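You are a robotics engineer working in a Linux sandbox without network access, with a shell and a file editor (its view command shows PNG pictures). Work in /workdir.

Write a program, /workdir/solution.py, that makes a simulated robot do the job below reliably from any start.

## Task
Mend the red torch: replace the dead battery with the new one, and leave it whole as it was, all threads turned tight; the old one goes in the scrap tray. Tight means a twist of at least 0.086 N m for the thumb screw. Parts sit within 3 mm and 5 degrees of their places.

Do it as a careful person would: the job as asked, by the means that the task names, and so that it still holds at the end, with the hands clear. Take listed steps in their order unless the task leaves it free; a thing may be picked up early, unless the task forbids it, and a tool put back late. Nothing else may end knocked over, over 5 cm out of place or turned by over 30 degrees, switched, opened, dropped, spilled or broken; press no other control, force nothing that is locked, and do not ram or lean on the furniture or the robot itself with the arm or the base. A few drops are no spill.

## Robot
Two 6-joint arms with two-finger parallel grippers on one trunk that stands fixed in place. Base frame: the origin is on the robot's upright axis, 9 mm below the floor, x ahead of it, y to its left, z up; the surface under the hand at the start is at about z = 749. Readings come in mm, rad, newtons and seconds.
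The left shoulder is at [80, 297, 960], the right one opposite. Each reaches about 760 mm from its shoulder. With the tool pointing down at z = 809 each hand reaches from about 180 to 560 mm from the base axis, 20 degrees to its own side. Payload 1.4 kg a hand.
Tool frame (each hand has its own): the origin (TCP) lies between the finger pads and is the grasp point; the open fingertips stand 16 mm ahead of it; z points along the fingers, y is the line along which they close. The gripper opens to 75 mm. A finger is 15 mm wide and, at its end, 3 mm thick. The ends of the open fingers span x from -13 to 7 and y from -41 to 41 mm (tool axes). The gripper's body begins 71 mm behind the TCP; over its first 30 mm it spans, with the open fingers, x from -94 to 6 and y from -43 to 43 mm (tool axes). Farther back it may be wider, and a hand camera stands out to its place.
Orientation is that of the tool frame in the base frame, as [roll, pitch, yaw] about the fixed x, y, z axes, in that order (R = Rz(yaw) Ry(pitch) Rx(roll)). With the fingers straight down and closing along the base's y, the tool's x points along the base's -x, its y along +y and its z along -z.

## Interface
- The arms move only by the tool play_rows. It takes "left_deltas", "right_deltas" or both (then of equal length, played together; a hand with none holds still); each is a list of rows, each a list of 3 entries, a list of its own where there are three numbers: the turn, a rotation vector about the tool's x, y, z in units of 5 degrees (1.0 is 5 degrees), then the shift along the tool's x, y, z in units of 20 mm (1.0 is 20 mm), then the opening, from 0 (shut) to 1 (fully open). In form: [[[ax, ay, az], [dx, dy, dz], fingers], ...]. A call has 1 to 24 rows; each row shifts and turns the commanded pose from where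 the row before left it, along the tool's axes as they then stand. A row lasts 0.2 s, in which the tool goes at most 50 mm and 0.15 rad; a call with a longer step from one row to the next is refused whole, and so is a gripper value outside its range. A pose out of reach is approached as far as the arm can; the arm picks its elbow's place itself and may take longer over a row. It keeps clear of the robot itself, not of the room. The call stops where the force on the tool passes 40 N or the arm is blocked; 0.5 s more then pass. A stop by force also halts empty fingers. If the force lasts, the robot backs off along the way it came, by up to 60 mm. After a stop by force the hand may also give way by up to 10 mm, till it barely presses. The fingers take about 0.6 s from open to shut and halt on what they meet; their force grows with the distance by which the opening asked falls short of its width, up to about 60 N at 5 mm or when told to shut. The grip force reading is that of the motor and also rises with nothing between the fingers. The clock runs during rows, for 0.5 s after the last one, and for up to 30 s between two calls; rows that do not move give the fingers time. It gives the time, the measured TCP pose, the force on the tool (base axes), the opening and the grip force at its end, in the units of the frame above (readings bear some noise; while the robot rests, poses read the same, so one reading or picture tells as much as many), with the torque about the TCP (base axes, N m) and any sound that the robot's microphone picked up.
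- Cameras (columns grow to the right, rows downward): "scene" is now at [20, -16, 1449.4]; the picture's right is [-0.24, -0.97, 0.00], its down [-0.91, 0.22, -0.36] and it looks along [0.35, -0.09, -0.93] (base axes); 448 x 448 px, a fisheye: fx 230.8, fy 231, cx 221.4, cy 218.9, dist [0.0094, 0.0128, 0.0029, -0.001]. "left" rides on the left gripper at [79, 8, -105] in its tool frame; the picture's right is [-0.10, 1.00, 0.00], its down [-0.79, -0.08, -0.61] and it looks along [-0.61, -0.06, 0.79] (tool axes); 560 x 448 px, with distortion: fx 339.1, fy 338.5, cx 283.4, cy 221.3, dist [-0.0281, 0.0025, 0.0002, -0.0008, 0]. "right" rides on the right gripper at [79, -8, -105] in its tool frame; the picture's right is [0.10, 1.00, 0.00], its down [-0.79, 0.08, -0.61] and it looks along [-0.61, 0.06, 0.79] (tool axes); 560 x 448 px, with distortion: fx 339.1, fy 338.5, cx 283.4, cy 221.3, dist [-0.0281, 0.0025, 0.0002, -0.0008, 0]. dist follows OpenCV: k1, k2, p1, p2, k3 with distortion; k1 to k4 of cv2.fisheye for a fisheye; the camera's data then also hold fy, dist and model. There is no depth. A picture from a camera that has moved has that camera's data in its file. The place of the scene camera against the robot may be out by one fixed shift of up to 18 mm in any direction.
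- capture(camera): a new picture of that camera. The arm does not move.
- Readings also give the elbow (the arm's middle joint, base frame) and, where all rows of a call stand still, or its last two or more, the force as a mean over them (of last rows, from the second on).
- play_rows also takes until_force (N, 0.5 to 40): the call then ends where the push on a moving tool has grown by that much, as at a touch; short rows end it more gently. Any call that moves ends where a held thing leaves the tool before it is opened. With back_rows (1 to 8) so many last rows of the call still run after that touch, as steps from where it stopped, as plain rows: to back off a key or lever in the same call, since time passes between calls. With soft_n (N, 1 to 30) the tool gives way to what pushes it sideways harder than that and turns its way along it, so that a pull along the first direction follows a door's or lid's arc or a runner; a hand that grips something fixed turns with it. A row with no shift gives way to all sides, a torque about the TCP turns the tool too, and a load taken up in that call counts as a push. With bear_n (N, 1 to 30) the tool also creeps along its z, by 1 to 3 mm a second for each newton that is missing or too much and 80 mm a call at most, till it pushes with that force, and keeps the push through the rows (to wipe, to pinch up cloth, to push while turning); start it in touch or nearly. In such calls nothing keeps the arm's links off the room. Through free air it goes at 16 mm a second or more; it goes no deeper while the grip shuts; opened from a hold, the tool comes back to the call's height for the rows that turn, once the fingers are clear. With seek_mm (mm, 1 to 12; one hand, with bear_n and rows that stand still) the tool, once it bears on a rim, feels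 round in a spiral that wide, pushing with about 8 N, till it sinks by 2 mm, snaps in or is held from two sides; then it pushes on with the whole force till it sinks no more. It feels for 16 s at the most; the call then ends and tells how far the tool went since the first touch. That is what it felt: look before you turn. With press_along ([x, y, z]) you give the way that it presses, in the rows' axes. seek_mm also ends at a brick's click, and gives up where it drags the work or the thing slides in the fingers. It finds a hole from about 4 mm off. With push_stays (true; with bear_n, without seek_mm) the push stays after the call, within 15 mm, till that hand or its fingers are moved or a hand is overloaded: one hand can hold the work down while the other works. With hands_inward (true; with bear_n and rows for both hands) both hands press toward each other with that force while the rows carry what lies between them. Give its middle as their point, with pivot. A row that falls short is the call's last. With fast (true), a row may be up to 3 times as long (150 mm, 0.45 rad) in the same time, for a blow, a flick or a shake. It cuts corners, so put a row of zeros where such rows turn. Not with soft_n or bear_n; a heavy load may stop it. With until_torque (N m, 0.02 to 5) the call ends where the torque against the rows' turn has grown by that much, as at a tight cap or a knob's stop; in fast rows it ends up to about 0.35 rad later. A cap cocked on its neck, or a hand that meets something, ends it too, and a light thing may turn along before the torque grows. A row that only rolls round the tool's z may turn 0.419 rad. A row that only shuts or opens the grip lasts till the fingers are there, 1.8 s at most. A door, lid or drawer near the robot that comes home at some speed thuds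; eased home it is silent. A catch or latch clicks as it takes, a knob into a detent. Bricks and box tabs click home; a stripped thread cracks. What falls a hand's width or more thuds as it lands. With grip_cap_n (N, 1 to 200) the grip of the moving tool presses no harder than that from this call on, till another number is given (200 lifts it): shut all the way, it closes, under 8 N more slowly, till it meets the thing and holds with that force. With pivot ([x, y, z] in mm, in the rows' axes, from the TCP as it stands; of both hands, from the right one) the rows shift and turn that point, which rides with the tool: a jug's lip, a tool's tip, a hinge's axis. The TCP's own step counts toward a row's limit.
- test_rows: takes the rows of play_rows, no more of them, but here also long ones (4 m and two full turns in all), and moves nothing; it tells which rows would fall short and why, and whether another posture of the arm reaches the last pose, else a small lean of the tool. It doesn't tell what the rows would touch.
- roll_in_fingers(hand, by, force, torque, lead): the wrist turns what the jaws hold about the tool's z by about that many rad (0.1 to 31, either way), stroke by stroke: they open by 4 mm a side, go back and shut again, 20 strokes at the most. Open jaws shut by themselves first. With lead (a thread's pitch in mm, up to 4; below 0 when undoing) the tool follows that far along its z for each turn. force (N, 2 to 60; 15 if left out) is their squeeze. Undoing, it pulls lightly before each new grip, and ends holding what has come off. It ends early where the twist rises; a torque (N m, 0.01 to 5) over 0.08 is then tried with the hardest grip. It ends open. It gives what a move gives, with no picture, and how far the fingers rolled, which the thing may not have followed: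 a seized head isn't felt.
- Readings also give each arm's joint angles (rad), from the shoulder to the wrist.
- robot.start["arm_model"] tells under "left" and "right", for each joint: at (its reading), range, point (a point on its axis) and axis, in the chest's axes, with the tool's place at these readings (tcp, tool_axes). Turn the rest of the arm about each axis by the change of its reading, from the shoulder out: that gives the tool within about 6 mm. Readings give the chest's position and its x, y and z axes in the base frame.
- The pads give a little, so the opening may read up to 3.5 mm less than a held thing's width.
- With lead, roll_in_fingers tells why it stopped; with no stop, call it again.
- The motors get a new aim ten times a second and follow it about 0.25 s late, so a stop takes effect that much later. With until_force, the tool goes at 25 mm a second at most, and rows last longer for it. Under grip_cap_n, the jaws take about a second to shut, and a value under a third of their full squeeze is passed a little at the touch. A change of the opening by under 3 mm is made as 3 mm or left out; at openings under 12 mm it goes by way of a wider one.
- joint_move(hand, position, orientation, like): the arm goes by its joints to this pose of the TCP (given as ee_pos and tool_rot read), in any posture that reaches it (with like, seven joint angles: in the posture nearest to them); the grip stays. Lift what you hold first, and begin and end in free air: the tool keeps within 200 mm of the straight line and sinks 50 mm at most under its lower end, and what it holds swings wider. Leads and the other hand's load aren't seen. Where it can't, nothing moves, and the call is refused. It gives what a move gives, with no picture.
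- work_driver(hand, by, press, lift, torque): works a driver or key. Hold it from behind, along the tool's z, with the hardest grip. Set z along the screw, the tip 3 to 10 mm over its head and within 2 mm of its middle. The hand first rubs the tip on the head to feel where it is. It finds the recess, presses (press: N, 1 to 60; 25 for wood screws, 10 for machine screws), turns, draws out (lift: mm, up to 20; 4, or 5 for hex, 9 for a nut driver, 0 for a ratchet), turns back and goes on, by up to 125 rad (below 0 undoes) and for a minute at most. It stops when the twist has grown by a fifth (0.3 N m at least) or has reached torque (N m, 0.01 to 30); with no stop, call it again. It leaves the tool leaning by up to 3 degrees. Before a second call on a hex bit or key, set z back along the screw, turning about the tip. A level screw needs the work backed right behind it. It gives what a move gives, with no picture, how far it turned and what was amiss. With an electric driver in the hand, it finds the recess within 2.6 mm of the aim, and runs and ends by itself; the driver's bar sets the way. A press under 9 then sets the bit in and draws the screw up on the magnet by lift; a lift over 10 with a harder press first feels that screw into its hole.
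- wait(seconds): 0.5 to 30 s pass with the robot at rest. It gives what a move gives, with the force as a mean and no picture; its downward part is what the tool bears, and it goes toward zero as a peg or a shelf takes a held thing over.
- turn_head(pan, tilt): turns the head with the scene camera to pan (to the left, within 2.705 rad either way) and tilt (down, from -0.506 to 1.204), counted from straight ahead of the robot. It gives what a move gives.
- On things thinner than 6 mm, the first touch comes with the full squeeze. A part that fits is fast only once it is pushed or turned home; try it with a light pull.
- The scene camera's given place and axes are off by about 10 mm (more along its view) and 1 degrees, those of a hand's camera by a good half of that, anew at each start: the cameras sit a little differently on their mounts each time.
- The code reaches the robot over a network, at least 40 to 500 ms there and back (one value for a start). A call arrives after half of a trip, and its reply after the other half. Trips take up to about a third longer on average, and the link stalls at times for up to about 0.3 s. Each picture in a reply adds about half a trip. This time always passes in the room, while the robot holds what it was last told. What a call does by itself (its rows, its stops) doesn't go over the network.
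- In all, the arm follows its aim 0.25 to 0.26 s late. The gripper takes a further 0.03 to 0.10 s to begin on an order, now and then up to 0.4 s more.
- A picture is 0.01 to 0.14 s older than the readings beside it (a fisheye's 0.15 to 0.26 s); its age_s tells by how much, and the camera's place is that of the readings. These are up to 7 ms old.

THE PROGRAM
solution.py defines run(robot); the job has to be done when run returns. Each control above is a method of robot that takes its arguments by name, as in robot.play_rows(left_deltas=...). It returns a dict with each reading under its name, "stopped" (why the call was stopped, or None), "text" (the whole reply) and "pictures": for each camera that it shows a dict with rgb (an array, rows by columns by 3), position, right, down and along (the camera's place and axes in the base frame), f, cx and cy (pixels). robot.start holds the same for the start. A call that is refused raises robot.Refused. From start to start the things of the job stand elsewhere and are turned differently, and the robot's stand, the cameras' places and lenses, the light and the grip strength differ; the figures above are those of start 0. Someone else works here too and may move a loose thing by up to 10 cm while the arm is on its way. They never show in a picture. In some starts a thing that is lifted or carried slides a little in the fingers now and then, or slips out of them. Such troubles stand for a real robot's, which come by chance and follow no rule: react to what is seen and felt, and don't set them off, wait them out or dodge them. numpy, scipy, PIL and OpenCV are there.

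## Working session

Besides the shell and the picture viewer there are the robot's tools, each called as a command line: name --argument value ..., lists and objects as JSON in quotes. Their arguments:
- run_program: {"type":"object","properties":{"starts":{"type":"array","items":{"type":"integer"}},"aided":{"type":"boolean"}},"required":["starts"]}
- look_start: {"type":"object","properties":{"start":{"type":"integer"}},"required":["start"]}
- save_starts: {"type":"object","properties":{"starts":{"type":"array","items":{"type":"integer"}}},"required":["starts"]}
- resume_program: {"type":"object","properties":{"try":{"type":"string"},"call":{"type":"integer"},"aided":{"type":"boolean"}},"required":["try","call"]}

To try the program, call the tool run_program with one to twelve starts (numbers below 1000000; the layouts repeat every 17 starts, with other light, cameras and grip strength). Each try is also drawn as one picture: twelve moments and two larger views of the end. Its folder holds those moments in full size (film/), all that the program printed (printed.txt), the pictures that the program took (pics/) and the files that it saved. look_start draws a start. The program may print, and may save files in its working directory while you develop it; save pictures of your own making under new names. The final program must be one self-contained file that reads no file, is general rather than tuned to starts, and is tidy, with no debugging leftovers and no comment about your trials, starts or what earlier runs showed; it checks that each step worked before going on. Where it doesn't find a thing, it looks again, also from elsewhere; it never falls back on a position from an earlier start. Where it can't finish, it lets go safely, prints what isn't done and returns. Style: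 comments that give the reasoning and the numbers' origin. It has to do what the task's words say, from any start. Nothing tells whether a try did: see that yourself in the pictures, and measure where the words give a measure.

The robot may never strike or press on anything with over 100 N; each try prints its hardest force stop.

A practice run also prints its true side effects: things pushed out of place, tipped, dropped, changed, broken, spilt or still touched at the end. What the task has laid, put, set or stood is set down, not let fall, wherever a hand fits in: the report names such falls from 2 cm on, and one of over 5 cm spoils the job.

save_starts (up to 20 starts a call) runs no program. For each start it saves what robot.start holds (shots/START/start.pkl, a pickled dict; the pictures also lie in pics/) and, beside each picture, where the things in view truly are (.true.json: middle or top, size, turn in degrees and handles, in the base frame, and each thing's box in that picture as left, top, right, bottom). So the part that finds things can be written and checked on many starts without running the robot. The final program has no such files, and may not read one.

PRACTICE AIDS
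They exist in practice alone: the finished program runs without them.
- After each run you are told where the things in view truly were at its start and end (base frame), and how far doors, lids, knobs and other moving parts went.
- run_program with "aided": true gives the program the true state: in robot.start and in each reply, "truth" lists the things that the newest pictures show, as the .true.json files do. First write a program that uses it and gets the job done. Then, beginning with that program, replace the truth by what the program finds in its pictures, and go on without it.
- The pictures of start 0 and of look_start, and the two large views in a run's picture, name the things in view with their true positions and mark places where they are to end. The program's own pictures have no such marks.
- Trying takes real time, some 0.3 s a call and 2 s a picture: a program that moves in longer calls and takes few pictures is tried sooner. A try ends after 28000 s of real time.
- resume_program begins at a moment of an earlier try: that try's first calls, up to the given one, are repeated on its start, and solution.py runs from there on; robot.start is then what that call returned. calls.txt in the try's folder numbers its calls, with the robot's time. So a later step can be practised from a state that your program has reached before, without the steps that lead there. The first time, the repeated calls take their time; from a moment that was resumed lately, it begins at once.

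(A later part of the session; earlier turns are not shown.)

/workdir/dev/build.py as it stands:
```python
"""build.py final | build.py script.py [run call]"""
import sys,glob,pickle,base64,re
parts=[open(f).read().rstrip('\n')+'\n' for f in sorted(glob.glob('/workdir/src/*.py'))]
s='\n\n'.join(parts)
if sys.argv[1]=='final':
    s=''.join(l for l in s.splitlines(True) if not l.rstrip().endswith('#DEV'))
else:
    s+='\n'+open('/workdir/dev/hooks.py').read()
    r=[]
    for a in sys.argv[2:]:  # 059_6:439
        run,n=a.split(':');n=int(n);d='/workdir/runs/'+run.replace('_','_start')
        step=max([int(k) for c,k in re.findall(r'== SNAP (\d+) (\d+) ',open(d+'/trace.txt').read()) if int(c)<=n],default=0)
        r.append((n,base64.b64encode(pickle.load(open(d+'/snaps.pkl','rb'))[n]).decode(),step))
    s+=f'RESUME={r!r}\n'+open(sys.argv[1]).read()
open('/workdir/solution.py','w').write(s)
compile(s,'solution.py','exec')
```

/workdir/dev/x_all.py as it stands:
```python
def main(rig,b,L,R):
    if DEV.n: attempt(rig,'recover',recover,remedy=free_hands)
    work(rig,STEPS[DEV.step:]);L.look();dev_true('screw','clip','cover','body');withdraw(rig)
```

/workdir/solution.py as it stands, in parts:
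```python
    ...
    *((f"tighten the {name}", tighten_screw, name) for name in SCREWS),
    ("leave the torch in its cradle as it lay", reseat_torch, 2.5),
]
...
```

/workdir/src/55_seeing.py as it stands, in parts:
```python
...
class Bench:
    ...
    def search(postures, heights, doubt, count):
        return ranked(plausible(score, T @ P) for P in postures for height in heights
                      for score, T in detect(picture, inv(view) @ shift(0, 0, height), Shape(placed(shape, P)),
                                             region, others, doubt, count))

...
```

run_program --starts '[510,511,512,513,514,515,516,517,518,519,520,521]'

```text
start 510: the program ran to its end; ended at 1007 s after 670 calls; force stops 0; side effects: none; picture: runs/081_start510/film.png
truly, at the start (base frame, mm): new battery middle [593.0, -122.0, 749.0], turned -117.0 degrees; case cover middle [435.0, 94.0, 793.0], turned -51.0 degrees; grip clip middle [449.0, 152.0, 777.0], turned -51.0 degrees; thumb screw middle [360.0, 163.0, 792.0], turned -51.0 degrees; thumb screw middle [450.0, 54.0, 792.0], turned -51.0 degrees; scrap tray top [452.0, -146.0, 738.0], turned -51.0 degrees; torch body middle [435.0, 94.0, 771.0], turned -51.0 degrees; scrap tray middle [452.0, -146.0, 746.0], turned -51.0 degrees; leaflet middle [687.0, 265.0, 866.0], turned -57.0 degrees; brown mailer right lid wing middle [189.0, 505.0, 735.0], turned to 0.0 degrees (shut 90.0, open 0.0)
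truly, at the end (base frame, mm): case cover middle [435.0, 94.0, 793.0], turned -51.0 degrees; grip clip middle [449.0, 152.0, 777.0], turned -51.0 degrees; thumb screw middle [449.0, 54.0, 792.0], turned -85.0 degrees; dead battery middle [453.0, -150.0, 753.0], turned -51.0 degrees; scrap tray top [452.0, -146.0, 738.0], turned -51.0 degrees; brown mailer right lid wing middle [189.0, 505.0, 735.0], turned to 0.0 degrees (shut 90.0, open 0.0); scrap tray middle [452.0, -146.0, 746.0], turned -51.0 degrees; brown mailer lid middle [129.0, 578.0, 735.0], turned to -0.0 degrees (shut 90.0, open 0.0); brown mailer tuck flap middle [189.0, 628.0, 735.0], turned to -0.0 degrees (shut 90.0, open 0.0); brown mailer back wall middle [66.0, 527.0, 735.0], turned to -0.0 degrees (shut 90.0, open 0.0); leaflet middle [327.0, 760.0, 866.0], turned -51.0 degrees; brown mailer middle [2.0, 474.0, 735.0], turned -51.0 degrees; brown mailer left lid wing middle [69.0, 652.0, 735.0], turned to 0.0 degrees (shut 90.0, open 0.0); brown mailer left back ear middle [0.0, 605.0, 735.0], turned to 0.0 degrees (shut 90.0, open 0.0); torch body middle [435.0, 94.0, 771.0], turned -51.0 degrees; brown mailer front wall middle [-62.0, 422.0, 735.0], turned to 0.0 degrees (shut 90.0, open 0.0)
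truly, parts that move: brown mailer right lid wing turns from 90 (shut) to 0 (open) degrees: 0 at the start, 0 to 0 on the way, 0 at the end; brown mailer lid turns from 90 (shut) to 0 (open) degrees: -0 at the start, -0 to -0 on the way, -0 at the end; brown mailer tuck flap turns from 90 (shut) to 0 (open) degrees: -0 at the start, -0 to -0 on the way, -0 at the end; brown mailer back wall turns from 90 (shut) to 0 (open) degrees: -0 at the start, -0 to -0 on the way, -0 at the end; brown mailer left lid wing turns from 90 (shut) to 0 (open) degrees: 0 at the start, 0 to 0 on the way, 0 at the end; brown mailer right back ear turns from 90 (shut) to 0 (open) degrees: 0 at the start, 0 to 0 on the way, 0 at the end; brown mailer left back ear turns from 90 (shut) to 0 (open) degrees: 0 at the start, 0 to 0 on the way, 0 at the end; brown mailer right inner wall turns from 90 (shut) to 0 (open) degrees: -0 at the start, -0 to -0 on the way, -0 at the end
The torch is mended.

start 511: the program ran to its end; ended at 932 s after 627 calls; force stops 0; side effects: none; picture: runs/081_start511/film.png
truly, at the start (base frame, mm): new battery middle [636.0, 26.0, 754.0], turned -160.0 degrees; case cover middle [467.0, 171.0, 798.0], turned -47.0 degrees; grip clip middle [477.0, 230.0, 782.0], turned -47.0 degrees; thumb screw middle [387.0, 235.0, 797.0], turned -47.0 degrees; thumb screw middle [484.0, 132.0, 797.0], turned -47.0 degrees; scrap tray top [500.0, -67.0, 743.0], turned -47.0 degrees; torch body middle [467.0, 171.0, 775.0], turned -47.0 degrees; scrap tray middle [500.0, -67.0, 751.0], turned -47.0 degrees; leaflet middle [627.0, 430.0, 871.0], turned -44.0 degrees; brown mailer right lid wing middle [194.0, 565.0, 740.0], turned to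 0.0 degrees (shut 90.0, open 0.0)
truly, at the end (base frame, mm): case cover middle [467.0, 171.0, 798.0], turned -47.0 degrees; grip clip middle [477.0, 230.0, 782.0], turned -47.0 degrees; thumb screw middle [386.0, 235.0, 797.0], turned -177.0 degrees; thumb screw middle [483.0, 132.0, 797.0], turned -42.0 degrees; dead battery middle [501.0, -67.0, 758.0], turned -47.0 degrees; scrap tray top [500.0, -67.0, 743.0], turned -47.0 degrees; brown mailer right lid wing middle [194.0, 565.0, 740.0], turned to 0.0 degrees (shut 90.0, open 0.0); leaflet middle [627.0, 430.0, 871.0], turned -44.0 degrees; scrap tray middle [500.0, -67.0, 751.0], turned -47.0 degrees; brown mailer lid middle [130.0, 635.0, 740.0], turned to -0.0 degrees (shut 90.0, open 0.0); brown mailer back wall middle [70.0, 579.0, 740.0], turned to -0.0 degrees (shut 90.0, open 0.0); torch body middle [467.0, 171.0, 775.0], turned -47.0 degrees; brown mailer tuck flap middle [186.0, 688.0, 740.0], turned to -0.0 degrees (shut 90.0, open 0.0); brown mailer middle [10.0, 522.0, 740.0], turned -47.0 degrees; brown mailer front wall middle [-51.0, 465.0, 740.0], turned to 0.0 degrees (shut 90.0, open 0.0); leaflet middle [315.0, 829.0, 871.0], turned -47.0 degrees
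truly, parts that move: brown mailer right lid wing turns from 90 (shut) to 0 (open) degrees: 0 at the start, 0 to 0 on the way, 0 at the end; brown mailer lid turns from 90 (shut) to 0 (open) degrees: -0 at the start, -0 to -0 on the way, -0 at the end; brown mailer back wall turns from 90 (shut) to 0 (open) degrees: -0 at the start, -0 to -0 on the way, -0 at the end; brown mailer tuck flap turns from 90 (shut) to 0 (open) degrees: -0 at the start, -0 to -0 on the way, -0 at the end; brown mailer front wall turns from 90 (shut) to 0 (open) degrees: 0 at the start, 0 to 0 on the way, 0 at the end; brown mailer right inner wall turns from 90 (shut) to 0 (open) degrees: -0 at the start, -0 to -0 on the way, -0 at the end; brown mailer right back ear turns from 90 (shut) to 0 (open) degrees: 0 at the start, 0 to 0 on the way, 0 at the end; brown mailer right wall top turns from 90 (shut) to 0 (open) degrees: -0 at the start, -0 to -0 on the way, -0 at the end
The torch is mended.

start 512: the program ran to its end; ended at 1035 s after 762 calls; force stops 0; side effects: none; picture: runs/081_start512/film.png
truly, at the start (base frame, mm): new battery middle [685.0, -13.0, 747.0], turned -2.0 degrees; case cover middle [500.0, 73.0, 791.0], turned -41.0 degrees; grip clip middle [504.0, 133.0, 775.0], turned -41.0 degrees; thumb screw middle [414.0, 130.0, 790.0], turned -41.0 degrees; thumb screw middle [520.0, 36.0, 790.0], turned -41.0 degrees; scrap tray top [555.0, -161.0, 736.0], turned -41.0 degrees; torch body middle [500.0, 73.0, 769.0], turned -41.0 degrees; scrap tray middle [555.0, -161.0, 744.0], turned -41.0 degrees; leaflet middle [707.0, 242.0, 865.0], turned -51.0 degrees
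truly, at the end (base frame, mm): case cover middle [499.0, 74.0, 791.0], turned -41.0 degrees; grip clip middle [504.0, 133.0, 775.0], turned -41.0 degrees; thumb screw middle [520.0, 36.0, 790.0], turned 18.0 degrees; dead battery middle [555.0, -164.0, 751.0], turned -41.0 degrees; scrap tray top [555.0, -161.0, 736.0], turned -41.0 degrees; brown mailer right lid wing middle [191.0, 439.0, 733.0], turned to 0.0 degrees (shut 90.0, open 0.0); brown mailer tuck flap middle [171.0, 561.0, 733.0], turned to -0.0 degrees (shut 90.0, open 0.0); brown mailer lid middle [119.0, 502.0, 733.0], turned to -0.0 degrees (shut 90.0, open 0.0); leaflet middle [285.0, 714.0, 865.0], turned -41.0 degrees; brown mailer left lid wing middle [48.0, 565.0, 733.0], turned to 0.0 degrees (shut 90.0, open 0.0); brown mailer left back ear middle [-12.0, 508.0, 733.0], turned to 0.0 degrees (shut 90.0, open 0.0); scrap tray middle [555.0, -161.0, 744.0], turned -41.0 degrees; brown mailer front wall middle [-44.0, 317.0, 733.0], turned to 0.0 degrees (shut 90.0, open 0.0); brown mailer left outer wall middle [-75.0, 455.0, 733.0], turned to -0.0 degrees (shut 90.0, open 0.0)
truly, parts that move: brown mailer tuck flap turns from 90 (shut) to 0 (open) degrees: -0 at the start, -0 to -0 on the way, -0 at the end; brown mailer lid turns from 90 (shut) to 0 (open) degrees: -0 at the start, -0 to -0 on the way, -0 at the end; brown mailer left lid wing turns from 90 (shut) to 0 (open) degrees: 0 at the start, 0 to 0 on the way, 0 at the end; brown mailer left back ear turns from 90 (shut) to 0 (open) degrees: 0 at the start, 0 to 0 on the way, 0 at the end; brown mailer front wall turns from 90 (shut) to 0 (open) degrees: 0 at the start, 0 to 0 on the way, 0 at the end; brown mailer right inner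 wall turns from 90 (shut) to 0 (open) degrees: -0 at the start, -0 to -0 on the way, -0 at the end; brown mailer right wall top turns from 90 (shut) to 0 (open) degrees: -0 at the start, -0 to -0 on the way, -0 at the end; brown mailer right front ear turns from 90 (shut) to 0 (open) degrees: -0 at the start, -0 to -0 on the way, -0 at the end
Trying to put the dead battery in the scrap tray: the right arm stopped in row 5 (right hand): the held thing left the tool; the commanded pose is now the measured one.
The torch is mended.

start 513: the program ran to its end; ended at 854 s after 632 calls; force stops 0; side effects: none; picture: runs/081_start513/film.png
truly, at the start (base frame, mm): new battery middle [609.0, 179.0, 761.0], turned -48.0 degrees; case cover middle [464.0, 163.0, 806.0], turned -42.0 degrees; grip clip middle [469.0, 223.0, 789.0], turned -42.0 degrees; thumb screw middle [378.0, 220.0, 805.0], turned -42.0 degrees; thumb screw middle [484.0, 126.0, 805.0], turned -42.0 degrees; scrap tray top [517.0, -71.0, 750.0], turned -42.0 degrees; torch body middle [464.0, 163.0, 783.0], turned -42.0 degrees; scrap tray middle [517.0, -71.0, 759.0], turned -42.0 degrees; leaflet middle [713.0, 353.0, 879.0], turned -41.0 degrees
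truly, at the end (base frame, mm): case cover middle [463.0, 164.0, 806.0], turned -42.0 degrees; grip clip middle [468.0, 223.0, 789.0], turned -42.0 degrees; thumb screw middle [484.0, 126.0, 805.0], turned -30.0 degrees; dead battery middle [516.0, -73.0, 765.0], turned -42.0 degrees; scrap tray top [517.0, -71.0, 750.0], turned -42.0 degrees; brown mailer right lid wing middle [158.0, 532.0, 748.0], turned to 0.0 degrees (shut 90.0, open 0.0); brown mailer lid middle [87.0, 596.0, 748.0], turned to -0.0 degrees (shut 90.0, open 0.0); brown mailer back wall middle [33.0, 535.0, 748.0], turned to -0.0 degrees (shut 90.0, open 0.0); torch body middle [464.0, 164.0, 783.0], turned -42.0 degrees; brown mailer middle [-23.0, 473.0, 748.0], turned -42.0 degrees; leaflet middle [255.0, 805.0, 879.0], turned -42.0 degrees; scrap tray middle [517.0, -71.0, 759.0], turned -42.0 degrees; leaflet middle [713.0, 353.0, 879.0], turned -41.0 degrees; brown mailer left lid wing middle [16.0, 659.0, 748.0], turned to 0.0 degrees (shut 90.0, open 0.0)
truly, parts that move: brown mailer lid turns from 90 (shut) to 0 (open) degrees: -0 at the start, -0 to -0 on the way, -0 at the end; brown mailer tuck flap turns from 90 (shut) to 0 (open) degrees: -0 at the start, -0 to -0 on the way, -0 at the end; brown mailer back wall turns from 90 (shut) to 0 (open) degrees: -0 at the start, -0 to -0 on the way, -0 at the end; brown mailer right lid wing turns from 90 (shut) to 0 (open) degrees: 0 at the start, 0 to 0 on the way, 0 at the end; brown mailer left lid wing turns from 90 (shut) to 0 (open) degrees: 0 at the start, 0 to 0 on the way, 0 at the end; brown mailer right inner wall turns from 90 (shut) to 0 (open) degrees: -0 at the start, -0 to -0 on the way, -0 at the end; brown mailer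 right wall top turns from 90 (shut) to 0 (open) degrees: -0 at the start, -0 to -0 on the way, -0 at the end; brown mailer right outer wall turns from 90 (shut) to 0 (open) degrees: -0 at the start, -0 to -0 on the way, -0 at the end
The torch is mended.

start 514: the program ran to its end; ended at 949 s after 716 calls; force stops 0; side effects: none; picture: runs/081_start514/film.png
truly, at the start (base frame, mm): new battery middle [651.0, -6.0, 764.0], turned 52.0 degrees; case cover middle [492.0, 135.0, 808.0], turned -46.0 degrees; grip clip middle [501.0, 193.0, 792.0], turned -46.0 degrees; thumb screw middle [411.0, 198.0, 807.0], turned -46.0 degrees; thumb screw middle [509.0, 96.0, 807.0], turned -46.0 degrees; scrap tray top [527.0, -103.0, 753.0], turned -46.0 degrees; brown mailer right inner wall middle [158.0, 348.0, 750.0], turned to -0.0 degrees (shut 90.0, open 0.0); torch body middle [492.0, 135.0, 785.0], turned -46.0 degrees; scrap tray middle [527.0, -103.0, 761.0], turned -46.0 degrees; brown mailer right back ear middle [160.0, 463.0, 750.0], turned to 0.0 degrees (shut 90.0, open 0.0); brown mailer right lid wing middle [215.0, 526.0, 750.0], turned to 0.0 degrees (shut 90.0, open 0.0)
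truly, at the end (base frame, mm): case cover middle [491.0, 135.0, 808.0], turned -46.0 degrees; grip clip middle [501.0, 193.0, 792.0], turned -46.0 degrees; thumb screw middle [509.0, 96.0, 807.0], turned -121.0 degrees; dead battery middle [523.0, -101.0, 768.0], turned 134.0 degrees; scrap tray top [527.0, -103.0, 753.0], turned -46.0 degrees; brown mailer right lid wing middle [215.0, 526.0, 750.0], turned to 0.0 degrees (shut 90.0, open 0.0); brown mailer right back ear middle [160.0, 463.0, 750.0], turned to 0.0 degrees (shut 90.0, open 0.0); brown mailer right inner wall middle [158.0, 348.0, 750.0], turned to -0.0 degrees (shut 90.0, open 0.0); brown mailer lid middle [149.0, 594.0, 750.0], turned to -0.0 degrees (shut 90.0, open 0.0); brown mailer back wall middle [90.0, 538.0, 750.0], turned to -0.0 degrees (shut 90.0, open 0.0); brown mailer tuck flap middle [205.0, 648.0, 750.0], turned to -0.0 degrees (shut 90.0, open 0.0); brown mailer middle [30.0, 480.0, 750.0], turned -46.0 degrees; leaflet middle [332.0, 791.0, 881.0], turned -46.0 degrees; brown mailer left back ear middle [18.0, 611.0, 750.0], turned to 0.0 degrees (shut 90.0, open 0.0); torch body middle [491.0, 134.0, 785.0], turned -46.0 degrees; scrap tray middle [527.0, -103.0, 761.0], turned -46.0 degrees
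truly, parts that move: brown mailer right inner wall turns from 90 (shut) to 0 (open) degrees: -0 at the start, -0 to -0 on the way, -0 at the end; brown mailer right back ear turns from 90 (shut) to 0 (open) degrees: 0 at the start, 0 to 0 on the way, 0 at the end; brown mailer right lid wing turns from 90 (shut) to 0 (open) degrees: 0 at the start, 0 to 0 on the way, 0 at the end; brown mailer lid turns from 90 (shut) to 0 (open) degrees: -0 at the start, -0 to -0 on the way, -0 at the end; brown mailer back wall turns from 90 (shut) to 0 (open) degrees: -0 at the start, -0 to -0 on the way, -0 at the end; brown mailer tuck flap turns from 90 (shut) to 0 (open) degrees: -0 at the start, -0 to -0 on the way, -0 at the end; brown mailer left back ear turns from 90 (shut) to 0 (open) degrees: 0 at the start, 0 to 0 on the way, 0 at the end; brown mailer right wall top turns from 90 (shut) to 0 (open) degrees: -0 at the start, -0 to -0 on the way, -0 at the end
The torch is mended.

start 515: the program ran to its end; ended at 874 s after 653 calls; force stops 0; side effects: none; picture: runs/081_start515/film.png
truly, at the start (base frame, mm): new battery middle [649.0, 103.0, 756.0], turned 139.0 degrees; case cover middle [395.0, 186.0, 800.0], turned -40.0 degrees; grip clip middle [398.0, 245.0, 784.0], turned -40.0 degrees; thumb screw middle [308.0, 239.0, 799.0], turned -40.0 degrees; thumb screw middle [417.0, 149.0, 799.0], turned -40.0 degrees; scrap tray top [533.0, 21.0, 745.0], turned 24.0 degrees; torch body middle [395.0, 186.0, 777.0], turned -40.0 degrees; leaflet middle [510.0, 438.0, 873.0], turned -51.0 degrees; scrap tray middle [533.0, 21.0, 753.0], turned 24.0 degrees
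truly, at the end (base frame, mm): case cover middle [395.0, 186.0, 800.0], turned -40.0 degrees; grip clip middle [397.0, 245.0, 784.0], turned -39.0 degrees; thumb screw middle [416.0, 149.0, 799.0], turned -167.0 degrees; dead battery middle [529.0, 23.0, 760.0], turned 24.0 degrees; scrap tray top [533.0, 21.0, 745.0], turned 24.0 degrees; leaflet middle [510.0, 438.0, 873.0], turned -51.0 degrees; torch body middle [395.0, 186.0, 777.0], turned -40.0 degrees; scrap tray middle [533.0, 21.0, 753.0], turned 24.0 degrees; brown mailer lid middle [2.0, 603.0, 742.0], turned to -0.0 degrees (shut 90.0, open 0.0); brown mailer back wall middle [-50.0, 540.0, 742.0], turned to -0.0 degrees (shut 90.0, open 0.0)
truly, parts that move: brown mailer right lid wing turns from 90 (shut) to 0 (open) degrees: 0 at the start, 0 to 0 on the way, 0 at the end; brown mailer tuck flap turns from 90 (shut) to 0 (open) degrees: -0 at the start, -0 to -0 on the way, -0 at the end; brown mailer lid turns from 90 (shut) to 0 (open) degrees: -0 at the start, -0 to -0 on the way, -0 at the end; brown mailer back wall turns from 90 (shut) to 0 (open) degrees: -0 at the start, -0 to -0 on the way, -0 at the end; brown mailer front wall turns from 90 (shut) to 0 (open) degrees: 0 at the start, 0 to 0 on the way, 0 at the end; brown mailer left lid wing turns from 90 (shut) to 0 (open) degrees: 0 at the start, 0 to 0 on the way, 0 at the end
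The torch is mended.

start 516: the program ran to its end; ended at 1105 s after 642 calls; force stops 0; side effects: none; picture: runs/081_start516/film.png
truly, at the start (base frame, mm): new battery middle [613.0, 79.0, 748.0], turned -63.0 degrees; case cover middle [405.0, 107.0, 793.0], turned -47.0 degrees; grip clip middle [416.0, 166.0, 777.0], turned -47.0 degrees; thumb screw middle [326.0, 173.0, 792.0], turned -47.0 degrees; thumb screw middle [421.0, 68.0, 792.0], turned -47.0 degrees; scrap tray top [435.0, -131.0, 737.0], turned -47.0 degrees; torch body middle [405.0, 107.0, 770.0], turned -47.0 degrees; scrap tray middle [435.0, -131.0, 746.0], turned -47.0 degrees; leaflet middle [601.0, 364.0, 866.0], turned -51.0 degrees
truly, at the end (base frame, mm): case cover middle [405.0, 108.0, 793.0], turned -48.0 degrees; grip clip middle [415.0, 166.0, 777.0], turned -47.0 degrees; thumb screw middle [421.0, 68.0, 792.0], turned 180.0 degrees; dead battery middle [433.0, -129.0, 753.0], turned -48.0 degrees; scrap tray top [435.0, -131.0, 737.0], turned -47.0 degrees; scrap tray middle [435.0, -131.0, 746.0], turned -47.0 degrees; leaflet middle [601.0, 364.0, 866.0], turned -51.0 degrees; brown mailer lid middle [73.0, 575.0, 735.0], turned to -0.0 degrees (shut 90.0, open 0.0); leaflet middle [261.0, 767.0, 866.0], turned -47.0 degrees; brown mailer back wall middle [13.0, 520.0, 735.0], turned to -0.0 degrees (shut 90.0, open 0.0); torch body middle [405.0, 108.0, 770.0], turned -47.0 degrees; brown mailer middle [-48.0, 464.0, 735.0], turned -47.0 degrees; brown mailer left lid wing middle [9.0, 645.0, 735.0], turned to 0.0 degrees (shut 90.0, open 0.0)
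truly, parts that move: brown mailer tuck flap turns from 90 (shut) to 0 (open) degrees: -0 at the start, -0 to -0 on the way, -0 at the end; brown mailer lid turns from 90 (shut) to 0 (open) degrees: -0 at the start, -0 to -0 on the way, -0 at the end; brown mailer back wall turns from 90 (shut) to 0 (open) degrees: -0 at the start, -0 to -0 on the way, -0 at the end; brown mailer left lid wing turns from 90 (shut) to 0 (open) degrees: 0 at the start, 0 to 0 on the way, 0 at the end; brown mailer right lid wing turns from 90 (shut) to 0 (open) degrees: 0 at the start, 0 to 0 on the way, 0 at the end; brown mailer right inner wall turns from 90 (shut) to 0 (open) degrees: -0 at the start, -0 to -0 on the way, -0 at the end; brown mailer right back ear turns from 90 (shut) to 0 (open) degrees: 0 at the start, 0 to 0 on the way, 0 at the end; brown mailer front wall turns from 90 (shut) to 0 (open) degrees: 0 at the start, 0 to 0 on the way, 0 at the end
The torch is mended.

start 517: the program ran to its end; ended at 891 s after 637 calls; force stops 0; side effects: none; picture: runs/081_start517/film.png
truly, at the start (base frame, mm): new battery middle [569.0, -100.0, 747.0], turned -81.0 degrees; case cover middle [427.0, 72.0, 792.0], turned -45.0 degrees; grip clip middle [436.0, 131.0, 776.0], turned -45.0 degrees; thumb screw middle [345.0, 134.0, 791.0], turned -45.0 degrees; thumb screw middle [445.0, 33.0, 791.0], turned -45.0 degrees; scrap tray top [465.0, -166.0, 736.0], turned -45.0 degrees; torch body middle [427.0, 72.0, 769.0], turned -45.0 degrees; scrap tray middle [465.0, -166.0, 745.0], turned -45.0 degrees; leaflet middle [616.0, 268.0, 865.0], turned -57.0 degrees
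truly, at the end (base frame, mm): case cover middle [427.0, 72.0, 792.0], turned -45.0 degrees; grip clip middle [435.0, 131.0, 776.0], turned -46.0 degrees; thumb screw middle [444.0, 33.0, 791.0], turned -80.0 degrees; dead battery middle [463.0, -166.0, 752.0], turned -46.0 degrees; scrap tray top [465.0, -166.0, 736.0], turned -45.0 degrees; brown mailer tuck flap middle [134.0, 582.0, 734.0], turned to -0.0 degrees (shut 90.0, open 0.0); leaflet middle [260.0, 726.0, 865.0], turned -45.0 degrees; brown mailer lid middle [79.0, 527.0, 734.0], turned to -0.0 degrees (shut 90.0, open 0.0); leaflet middle [616.0, 268.0, 865.0], turned -57.0 degrees; brown mailer back wall middle [21.0, 470.0, 734.0], turned to -0.0 degrees (shut 90.0, open 0.0); scrap tray middle [465.0, -166.0, 745.0], turned -45.0 degrees; brown mailer left lid wing middle [12.0, 595.0, 734.0], turned to 0.0 degrees (shut 90.0, open 0.0); brown mailer middle [-38.0, 412.0, 734.0], turned -45.0 degrees; torch body middle [427.0, 72.0, 769.0], turned -45.0 degrees; brown mailer left back ear middle [-52.0, 542.0, 734.0], turned to 0.0 degrees (shut 90.0, open 0.0)
truly, parts that move: brown mailer tuck flap turns from 90 (shut) to 0 (open) degrees: -0 at the start, -0 to -0 on the way, -0 at the end; brown mailer lid turns from 90 (shut) to 0 (open) degrees: -0 at the start, -0 to -0 on the way, -0 at the end; brown mailer back wall turns from 90 (shut) to 0 (open) degrees: -0 at the start, -0 to -0 on the way, -0 at the end; brown mailer left lid wing turns from 90 (shut) to 0 (open) degrees: 0 at the start, 0 to 0 on the way, 0 at the end; brown mailer right lid wing turns from 90 (shut) to 0 (open) degrees: 0 at the start, 0 to 0 on the way, 0 at the end; brown mailer right inner wall turns from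 90 (shut) to 0 (open) degrees: -0 at the start, -0 to -0 on the way, -0 at the end; brown mailer front wall turns from 90 (shut) to 0 (open) degrees: 0 at the start, 0 to 0 on the way, 0 at the end; brown mailer left back ear turns from 90 (shut) to 0 (open) degrees: 0 at the start, 0 to 0 on the way, 0 at the end
The torch is mended.

start 518: the program ran to its end; ended at 1159 s after 652 calls; force stops 0; side effects: none; picture: runs/081_start518/film.png
truly, at the start (base frame, mm): new battery middle [467.0, 218.0, 755.0], turned -5.0 degrees; case cover middle [386.0, 132.0, 799.0], turned -44.0 degrees; grip clip middle [393.0, 191.0, 783.0], turned -44.0 degrees; thumb screw middle [302.0, 192.0, 798.0], turned -44.0 degrees; thumb screw middle [405.0, 94.0, 798.0], turned -44.0 degrees; scrap tray top [581.0, -4.0, 744.0], turned -3.0 degrees; torch body middle [386.0, 132.0, 777.0], turned -44.0 degrees; scrap tray middle [581.0, -4.0, 752.0], turned -3.0 degrees; leaflet middle [603.0, 346.0, 873.0], turned -47.0 degrees
truly, at the end (base frame, mm): case cover middle [385.0, 132.0, 799.0], turned -44.0 degrees; grip clip middle [392.0, 191.0, 783.0], turned -44.0 degrees; thumb screw middle [404.0, 94.0, 798.0], turned -145.0 degrees; dead battery middle [570.0, -5.0, 759.0], turned -3.0 degrees; scrap tray top [581.0, -4.0, 744.0], turned -3.0 degrees; leaflet middle [603.0, 346.0, 873.0], turned -47.0 degrees; torch body middle [385.0, 132.0, 777.0], turned -44.0 degrees; brown mailer tuck flap middle [77.0, 632.0, 741.0], turned to -0.0 degrees (shut 90.0, open 0.0); brown mailer lid middle [23.0, 576.0, 741.0], turned to -0.0 degrees (shut 90.0, open 0.0); leaflet middle [198.0, 781.0, 873.0], turned -44.0 degrees; brown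 mailer back wall middle [-33.0, 517.0, 741.0], turned to -0.0 degrees (shut 90.0, open 0.0); scrap tray middle [581.0, -4.0, 752.0], turned -3.0 degrees
truly, parts that move: brown mailer tuck flap turns from 90 (shut) to 0 (open) degrees: -0 at the start, -0 to -0 on the way, -0 at the end; brown mailer lid turns from 90 (shut) to 0 (open) degrees: -0 at the start, -0 to -0 on the way, -0 at the end; brown mailer back wall turns from 90 (shut) to 0 (open) degrees: -0 at the start, -0 to -0 on the way, -0 at the end; brown mailer right lid wing turns from 90 (shut) to 0 (open) degrees: 0 at the start, 0 to 0 on the way, 0 at the end; brown mailer front wall turns from 90 (shut) to 0 (open) degrees: 0 at the start, 0 to 0 on the way, 0 at the end; brown mailer left lid wing turns from 90 (shut) to 0 (open) degrees: 0 at the start, 0 to 0 on the way, 0 at the end
The torch is mended.

start 519: the program ran to its end; ended at 885 s after 664 calls; force stops 0; side effects: none; picture: runs/081_start519/film.png
truly, at the start (base frame, mm): new battery middle [558.0, -87.0, 752.0], turned 80.0 degrees; case cover middle [398.0, 102.0, 797.0], turned -51.0 degrees; grip clip middle [412.0, 160.0, 781.0], turned -51.0 degrees; thumb screw middle [323.0, 172.0, 796.0], turned -51.0 degrees; thumb screw middle [412.0, 62.0, 796.0], turned -51.0 degrees; scrap tray top [414.0, -138.0, 741.0], turned -51.0 degrees; torch body middle [398.0, 102.0, 774.0], turned -51.0 degrees; scrap tray middle [414.0, -138.0, 750.0], turned -51.0 degrees; leaflet middle [606.0, 300.0, 870.0], turned -37.0 degrees
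truly, at the end (base frame, mm): case cover middle [399.0, 100.0, 797.0], turned -51.0 degrees; grip clip middle [414.0, 158.0, 781.0], turned -51.0 degrees; thumb screw middle [325.0, 170.0, 796.0], turned -154.0 degrees; dead battery middle [416.0, -142.0, 756.0], turned -51.0 degrees; scrap tray top [414.0, -138.0, 741.0], turned -51.0 degrees; scrap tray middle [414.0, -138.0, 750.0], turned -51.0 degrees; brown mailer right lid wing middle [154.0, 514.0, 739.0], turned to 0.0 degrees (shut 90.0, open 0.0); brown mailer tuck flap middle [154.0, 637.0, 739.0], turned to -0.0 degrees (shut 90.0, open 0.0); leaflet middle [606.0, 300.0, 870.0], turned -37.0 degrees; brown mailer lid middle [94.0, 588.0, 739.0], turned to -0.0 degrees (shut 90.0, open 0.0); leaflet middle [293.0, 769.0, 870.0], turned -51.0 degrees; brown mailer back wall middle [31.0, 537.0, 739.0], turned to -0.0 degrees (shut 90.0, open 0.0); torch body middle [399.0, 100.0, 774.0], turned -51.0 degrees; brown mailer middle [-33.0, 484.0, 739.0], turned -51.0 degrees; brown mailer left lid wing middle [34.0, 662.0, 739.0], turned to 0.0 degrees (shut 90.0, open 0.0)
truly, parts that move: brown mailer tuck flap turns from 90 (shut) to 0 (open) degrees: -0 at the start, -0 to -0 on the way, -0 at the end; brown mailer lid turns from 90 (shut) to 0 (open) degrees: -0 at the start, -0 to -0 on the way, -0 at the end; brown mailer back wall turns from 90 (shut) to 0 (open) degrees: -0 at the start, -0 to -0 on the way, -0 at the end; brown mailer left lid wing turns from 90 (shut) to 0 (open) degrees: 0 at the start, 0 to 0 on the way, 0 at the end; brown mailer right lid wing turns from 90 (shut) to 0 (open) degrees: 0 at the start, 0 to 0 on the way, 0 at the end; brown mailer right inner wall turns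 from 90 (shut) to 0 (open) degrees: -0 at the start, -0 to -0 on the way, -0 at the end; brown mailer right back ear turns from 90 (shut) to 0 (open) degrees: 0 at the start, 0 to 0 on the way, 0 at the end; brown mailer front wall turns from 90 (shut) to 0 (open) degrees: 0 at the start, 0 to 0 on the way, 0 at the end
The torch is mended.

start 520: the program ran to its end; ended at 866 s after 635 calls; force stops 0; side effects: none; picture: runs/081_start520/film.png
truly, at the start (base frame, mm): new battery middle [668.0, 164.0, 748.0], turned -100.0 degrees; case cover middle [388.0, 187.0, 792.0], turned -39.0 degrees; grip clip middle [390.0, 247.0, 776.0], turned -39.0 degrees; thumb screw middle [300.0, 240.0, 791.0], turned -39.0 degrees; thumb screw middle [410.0, 151.0, 791.0], turned -39.0 degrees; scrap tray top [452.0, -45.0, 737.0], turned -39.0 degrees; torch body middle [388.0, 187.0, 769.0], turned -39.0 degrees; leaflet middle [494.0, 424.0, 865.0], turned -44.0 degrees; scrap tray middle [452.0, -45.0, 745.0], turned -39.0 degrees; brown mailer right lid wing middle [64.0, 540.0, 734.0], turned to 0.0 degrees (shut 90.0, open 0.0)
truly, at the end (base frame, mm): case cover middle [387.0, 187.0, 792.0], turned -39.0 degrees; grip clip middle [389.0, 246.0, 776.0], turned -39.0 degrees; thumb screw middle [409.0, 150.0, 791.0], turned -168.0 degrees; dead battery middle [451.0, -45.0, 752.0], turned -39.0 degrees; scrap tray top [452.0, -45.0, 737.0], turned -39.0 degrees; leaflet middle [494.0, 424.0, 865.0], turned -44.0 degrees; torch body middle [387.0, 187.0, 769.0], turned -39.0 degrees; scrap tray middle [452.0, -45.0, 745.0], turned -39.0 degrees; brown mailer right lid wing middle [64.0, 540.0, 734.0], turned to 0.0 degrees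 (shut 90.0, open 0.0); brown mailer tuck flap middle [39.0, 661.0, 734.0], turned to -0.0 degrees (shut 90.0, open 0.0); brown mailer lid middle [-9.0, 600.0, 734.0], turned to -0.0 degrees (shut 90.0, open 0.0)
truly, parts that move: brown mailer right lid wing turns from 90 (shut) to 0 (open) degrees: 0 at the start, 0 to 0 on the way, 0 at the end; brown mailer tuck flap turns from 90 (shut) to 0 (open) degrees: -0 at the start, -0 to -0 on the way, -0 at the end; brown mailer lid turns from 90 (shut) to 0 (open) degrees: -0 at the start, -0 to -0 on the way, -0 at the end; brown mailer right front ear turns from 90 (shut) to 0 (open) degrees: -0 at the start, -0 to -0 on the way, -0 at the end; brown mailer back wall turns from 90 (shut) to 0 (open) degrees: -0 at the start, -0 to -0 on the way, -0 at the end; brown mailer front wall turns from 90 (shut) to 0 (open) degrees: 0 at the start, 0 to 0 on the way, 0 at the end; brown mailer right inner wall turns from 90 (shut) to 0 (open) degrees: -0 at the start, -0 to -0 on the way, -0 at the end
Trying to fit the new battery: the left arm stopped in row 15 (left hand): the held thing left the tool; the commanded pose is now the measured one.
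The torch is mended.

start 521: the program ran to its end; ended at 1017 s after 688 calls; force stops 0; side effects: none; picture: runs/081_start521/film.png
truly, at the start (base frame, mm): new battery middle [648.0, 61.0, 752.0], turned 60.0 degrees; case cover middle [479.0, 145.0, 797.0], turned -50.0 degrees; grip clip middle [492.0, 203.0, 781.0], turned -50.0 degrees; thumb screw middle [403.0, 215.0, 796.0], turned -50.0 degrees; thumb screw middle [493.0, 105.0, 796.0], turned -50.0 degrees; scrap tray top [496.0, -95.0, 741.0], turned -50.0 degrees; scrap tray middle [496.0, -95.0, 750.0], turned -50.0 degrees; brown mailer right inner wall middle [161.0, 383.0, 739.0], turned to -0.0 degrees (shut 90.0, open 0.0); torch body middle [479.0, 145.0, 774.0], turned -50.0 degrees; brown mailer right back ear middle [173.0, 498.0, 739.0], turned to 0.0 degrees (shut 90.0, open 0.0)
truly, at the end (base frame, mm): case cover middle [478.0, 145.0, 797.0], turned -50.0 degrees; grip clip middle [492.0, 204.0, 781.0], turned -51.0 degrees; thumb screw middle [492.0, 105.0, 796.0], turned -112.0 degrees; dead battery middle [495.0, -95.0, 756.0], turned -50.0 degrees; scrap tray top [496.0, -95.0, 741.0], turned -50.0 degrees; brown mailer right inner wall middle [161.0, 383.0, 739.0], turned to -0.0 degrees (shut 90.0, open 0.0); brown mailer right back ear middle [173.0, 498.0, 739.0], turned to 0.0 degrees (shut 90.0, open 0.0); brown mailer right lid wing middle [232.0, 556.0, 739.0], turned to 0.0 degrees (shut 90.0, open 0.0); brown mailer lid middle [171.0, 630.0, 739.0], turned to -0.0 degrees (shut 90.0, open 0.0); brown mailer back wall middle [109.0, 578.0, 739.0], turned to -0.0 degrees (shut 90.0, open 0.0); scrap tray middle [496.0, -95.0, 750.0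], turned -50.0 degrees; brown mailer tuck flap middle [231.0, 679.0, 739.0], turned to -0.0 degrees (shut 90.0, open 0.0); brown mailer middle [44.0, 525.0, 739.0], turned -50.0 degrees; leaflet middle [669.0, 395.0, 870.0], turned -45.0 degrees; torch body middle [478.0, 146.0, 774.0], turned -50.0 degrees; brown mailer front wall middle [-19.0, 472.0, 739.0], turned to 0.0 degrees (shut 90.0, open 0.0)
truly, parts that move: brown mailer right inner wall turns from 90 (shut) to 0 (open) degrees: -0 at the start, -0 to -0 on the way, -0 at the end; brown mailer right back ear turns from 90 (shut) to 0 (open) degrees: 0 at the start, 0 to 0 on the way, 0 at the end; brown mailer right lid wing turns from 90 (shut) to 0 (open) degrees: 0 at the start, 0 to 0 on the way, 0 at the end; brown mailer lid turns from 90 (shut) to 0 (open) degrees: -0 at the start, -0 to -0 on the way, -0 at the end; brown mailer back wall turns from 90 (shut) to 0 (open) degrees: -0 at the start, -0 to -0 on the way, -0 at the end; brown mailer tuck flap turns from 90 (shut) to 0 (open) degrees: -0 at the start, -0 to -0 on the way, -0 at the end; brown mailer right wall top turns from 90 (shut) to 0 (open) degrees: -0 at the start, -0 to -0 on the way, -0 at the end; brown mailer right outer wall turns from 90 (shut) to 0 (open) degrees: -0 at the start, -0 to -0 on the way, -0 at the end
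The torch is mended.
```

```bash
cd /workdir && ls runs/081_start510 runs/081_start510/film; ls runs/081_start510/pics | wc -l; ls runs/081_start510/pics | tail -3; grep -n -i "click\|crack\|thud" runs/081_start510/calls.txt | cut -c1-200; sed -n 300,303p runs/081_start510/calls.txt | cut -c1-250; cat runs/081_start510/pics/$(ls runs/081_start510/pics | tail -2 | head -1) | cut -c1-600
```

```text
runs/081_start510:
calls.txt
film
film.png
pics
printed.txt
solution.py

runs/081_start510/film:
00_0s.png
01_47s.png
02_84s.png
03_121s.png
04_172s.png
05_240s.png
06_332s.png
07_460s.png
08_634s.png
09_741s.png
10_867s.png
11_1007s.png
276
708_left.png
721_left.json
721_left.png
300 475.9 s play_rows
301 478.2 s play_rows
302 479.7 s play_rows
303 481.2 s play_rows
{"position": [363.6, 161.4, 932.0], "right": [0.8135, 0.5811, -0.023], "down": [0.4664, -0.6283, 0.6227], "along": [0.3474, -0.5173, -0.7821], "f": 339.1, "cx": 283.4, "cy": 221.3, "fy": 338.5, "dist": [-0.0281, 0.0025, 0.0002, -0.0008, 0], "model": "radial", "age_s": 0.05}
```

```bash
cd /workdir && cat > dev/ends.py <<'E'
"""montage per try: the last picture that shows the battery in the open torch with the keeper on, and the last picture"""
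import sys,glob,cv2,numpy as np,re
tiles=[]
for d in sorted(glob.glob(f'runs/{sys.argv[1]}_start*')):
    fs=sorted(glob.glob(d+'/pics/*_left.png'),key=lambda f:int(re.search(r'(\d+)_left',f)[1]))
    def yellow(f):
        h=cv2.cvtColor(cv2.imread(f),cv2.COLOR_BGR2HSV)[60:330,190:370];return ((h[...,0]>18)&(h[...,0]<34)&(h[...,1]>150)&(h[...,2]>80)).sum()
    y=[yellow(f) for f in fs];k=max(i for i,v in enumerate(y) if v>1200 and i<0.8*len(fs))
    a=cv2.imread(fs[k])[30:330,180:380];b=cv2.imread(fs[-1])[0:400,147:413]
    t=np.hstack([cv2.resize(a,(180,270)),cv2.resize(b,(180,270))]);cv2.putText(t,d[-3:],(3,16),0,0.6,(255,255,0),2);tiles.append(t)
while len(tiles)%4: tiles.append(0*tiles[0])
cv2.imwrite('/tmp/ends.png',np.vstack([np.hstack(tiles[i:i+4]) for i in range(0,len(tiles),4)]))
E
python3 dev/ends.py 081
```

```text
(no output)
```

View /tmp/ends.png

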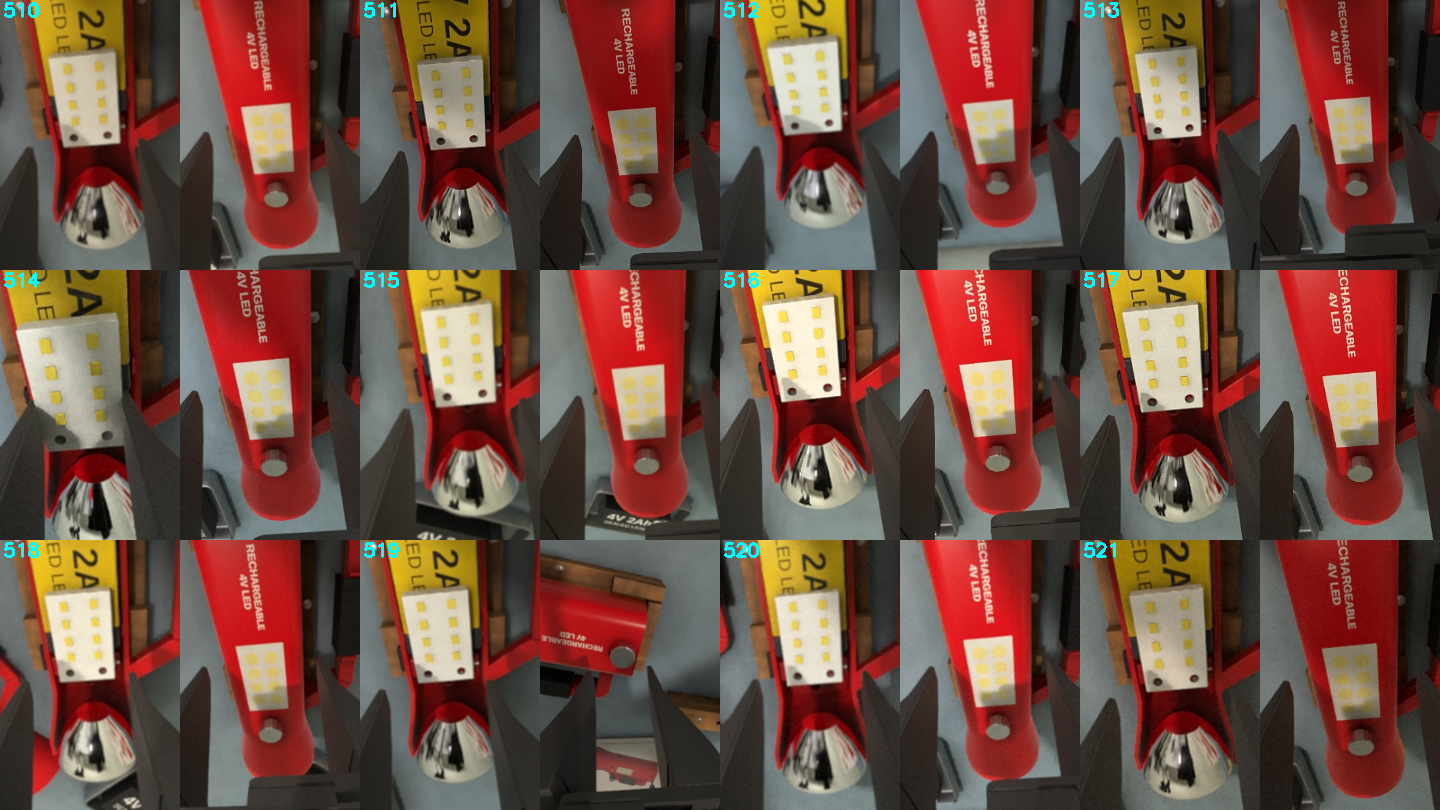

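```bash
cd /workdir && cp solution.py /tmp/solution_081.py && cp solution.py old/solution_081.py && PYTHONPATH=. python3 - <<'E'
from dev.ed import *
sub('90','reseat_torch, 2.5),','reseat_torch, 1.5),')
E
python3 dev/build.py dev/x_all.py; grep -ah "> slid" runs/079*/trace.txt runs/073*/trace.txt | awk '{printf "%s ", $3}'
```

```text
4.66 0.24 0.55 0.87 2.66 -0.19 14.68 -0.6 4.03 -1.09 5.27 -1.68 3.78 -1.35 5.28 4.29 4.02 5.91 0.11 4.45 -1.19 5.86 -0.54 7.8 6.47 -0.99 2.95 -0.68 6.75 -0.89 6.85 5.04 6.81 1.46 2.38 3.92 0.52 2.27 5.74 -1.76 4.81 -1.32 4.21 -3.11 3.43 -1.08 3.43 3.43 0.67 -0.23 -4.53 
```

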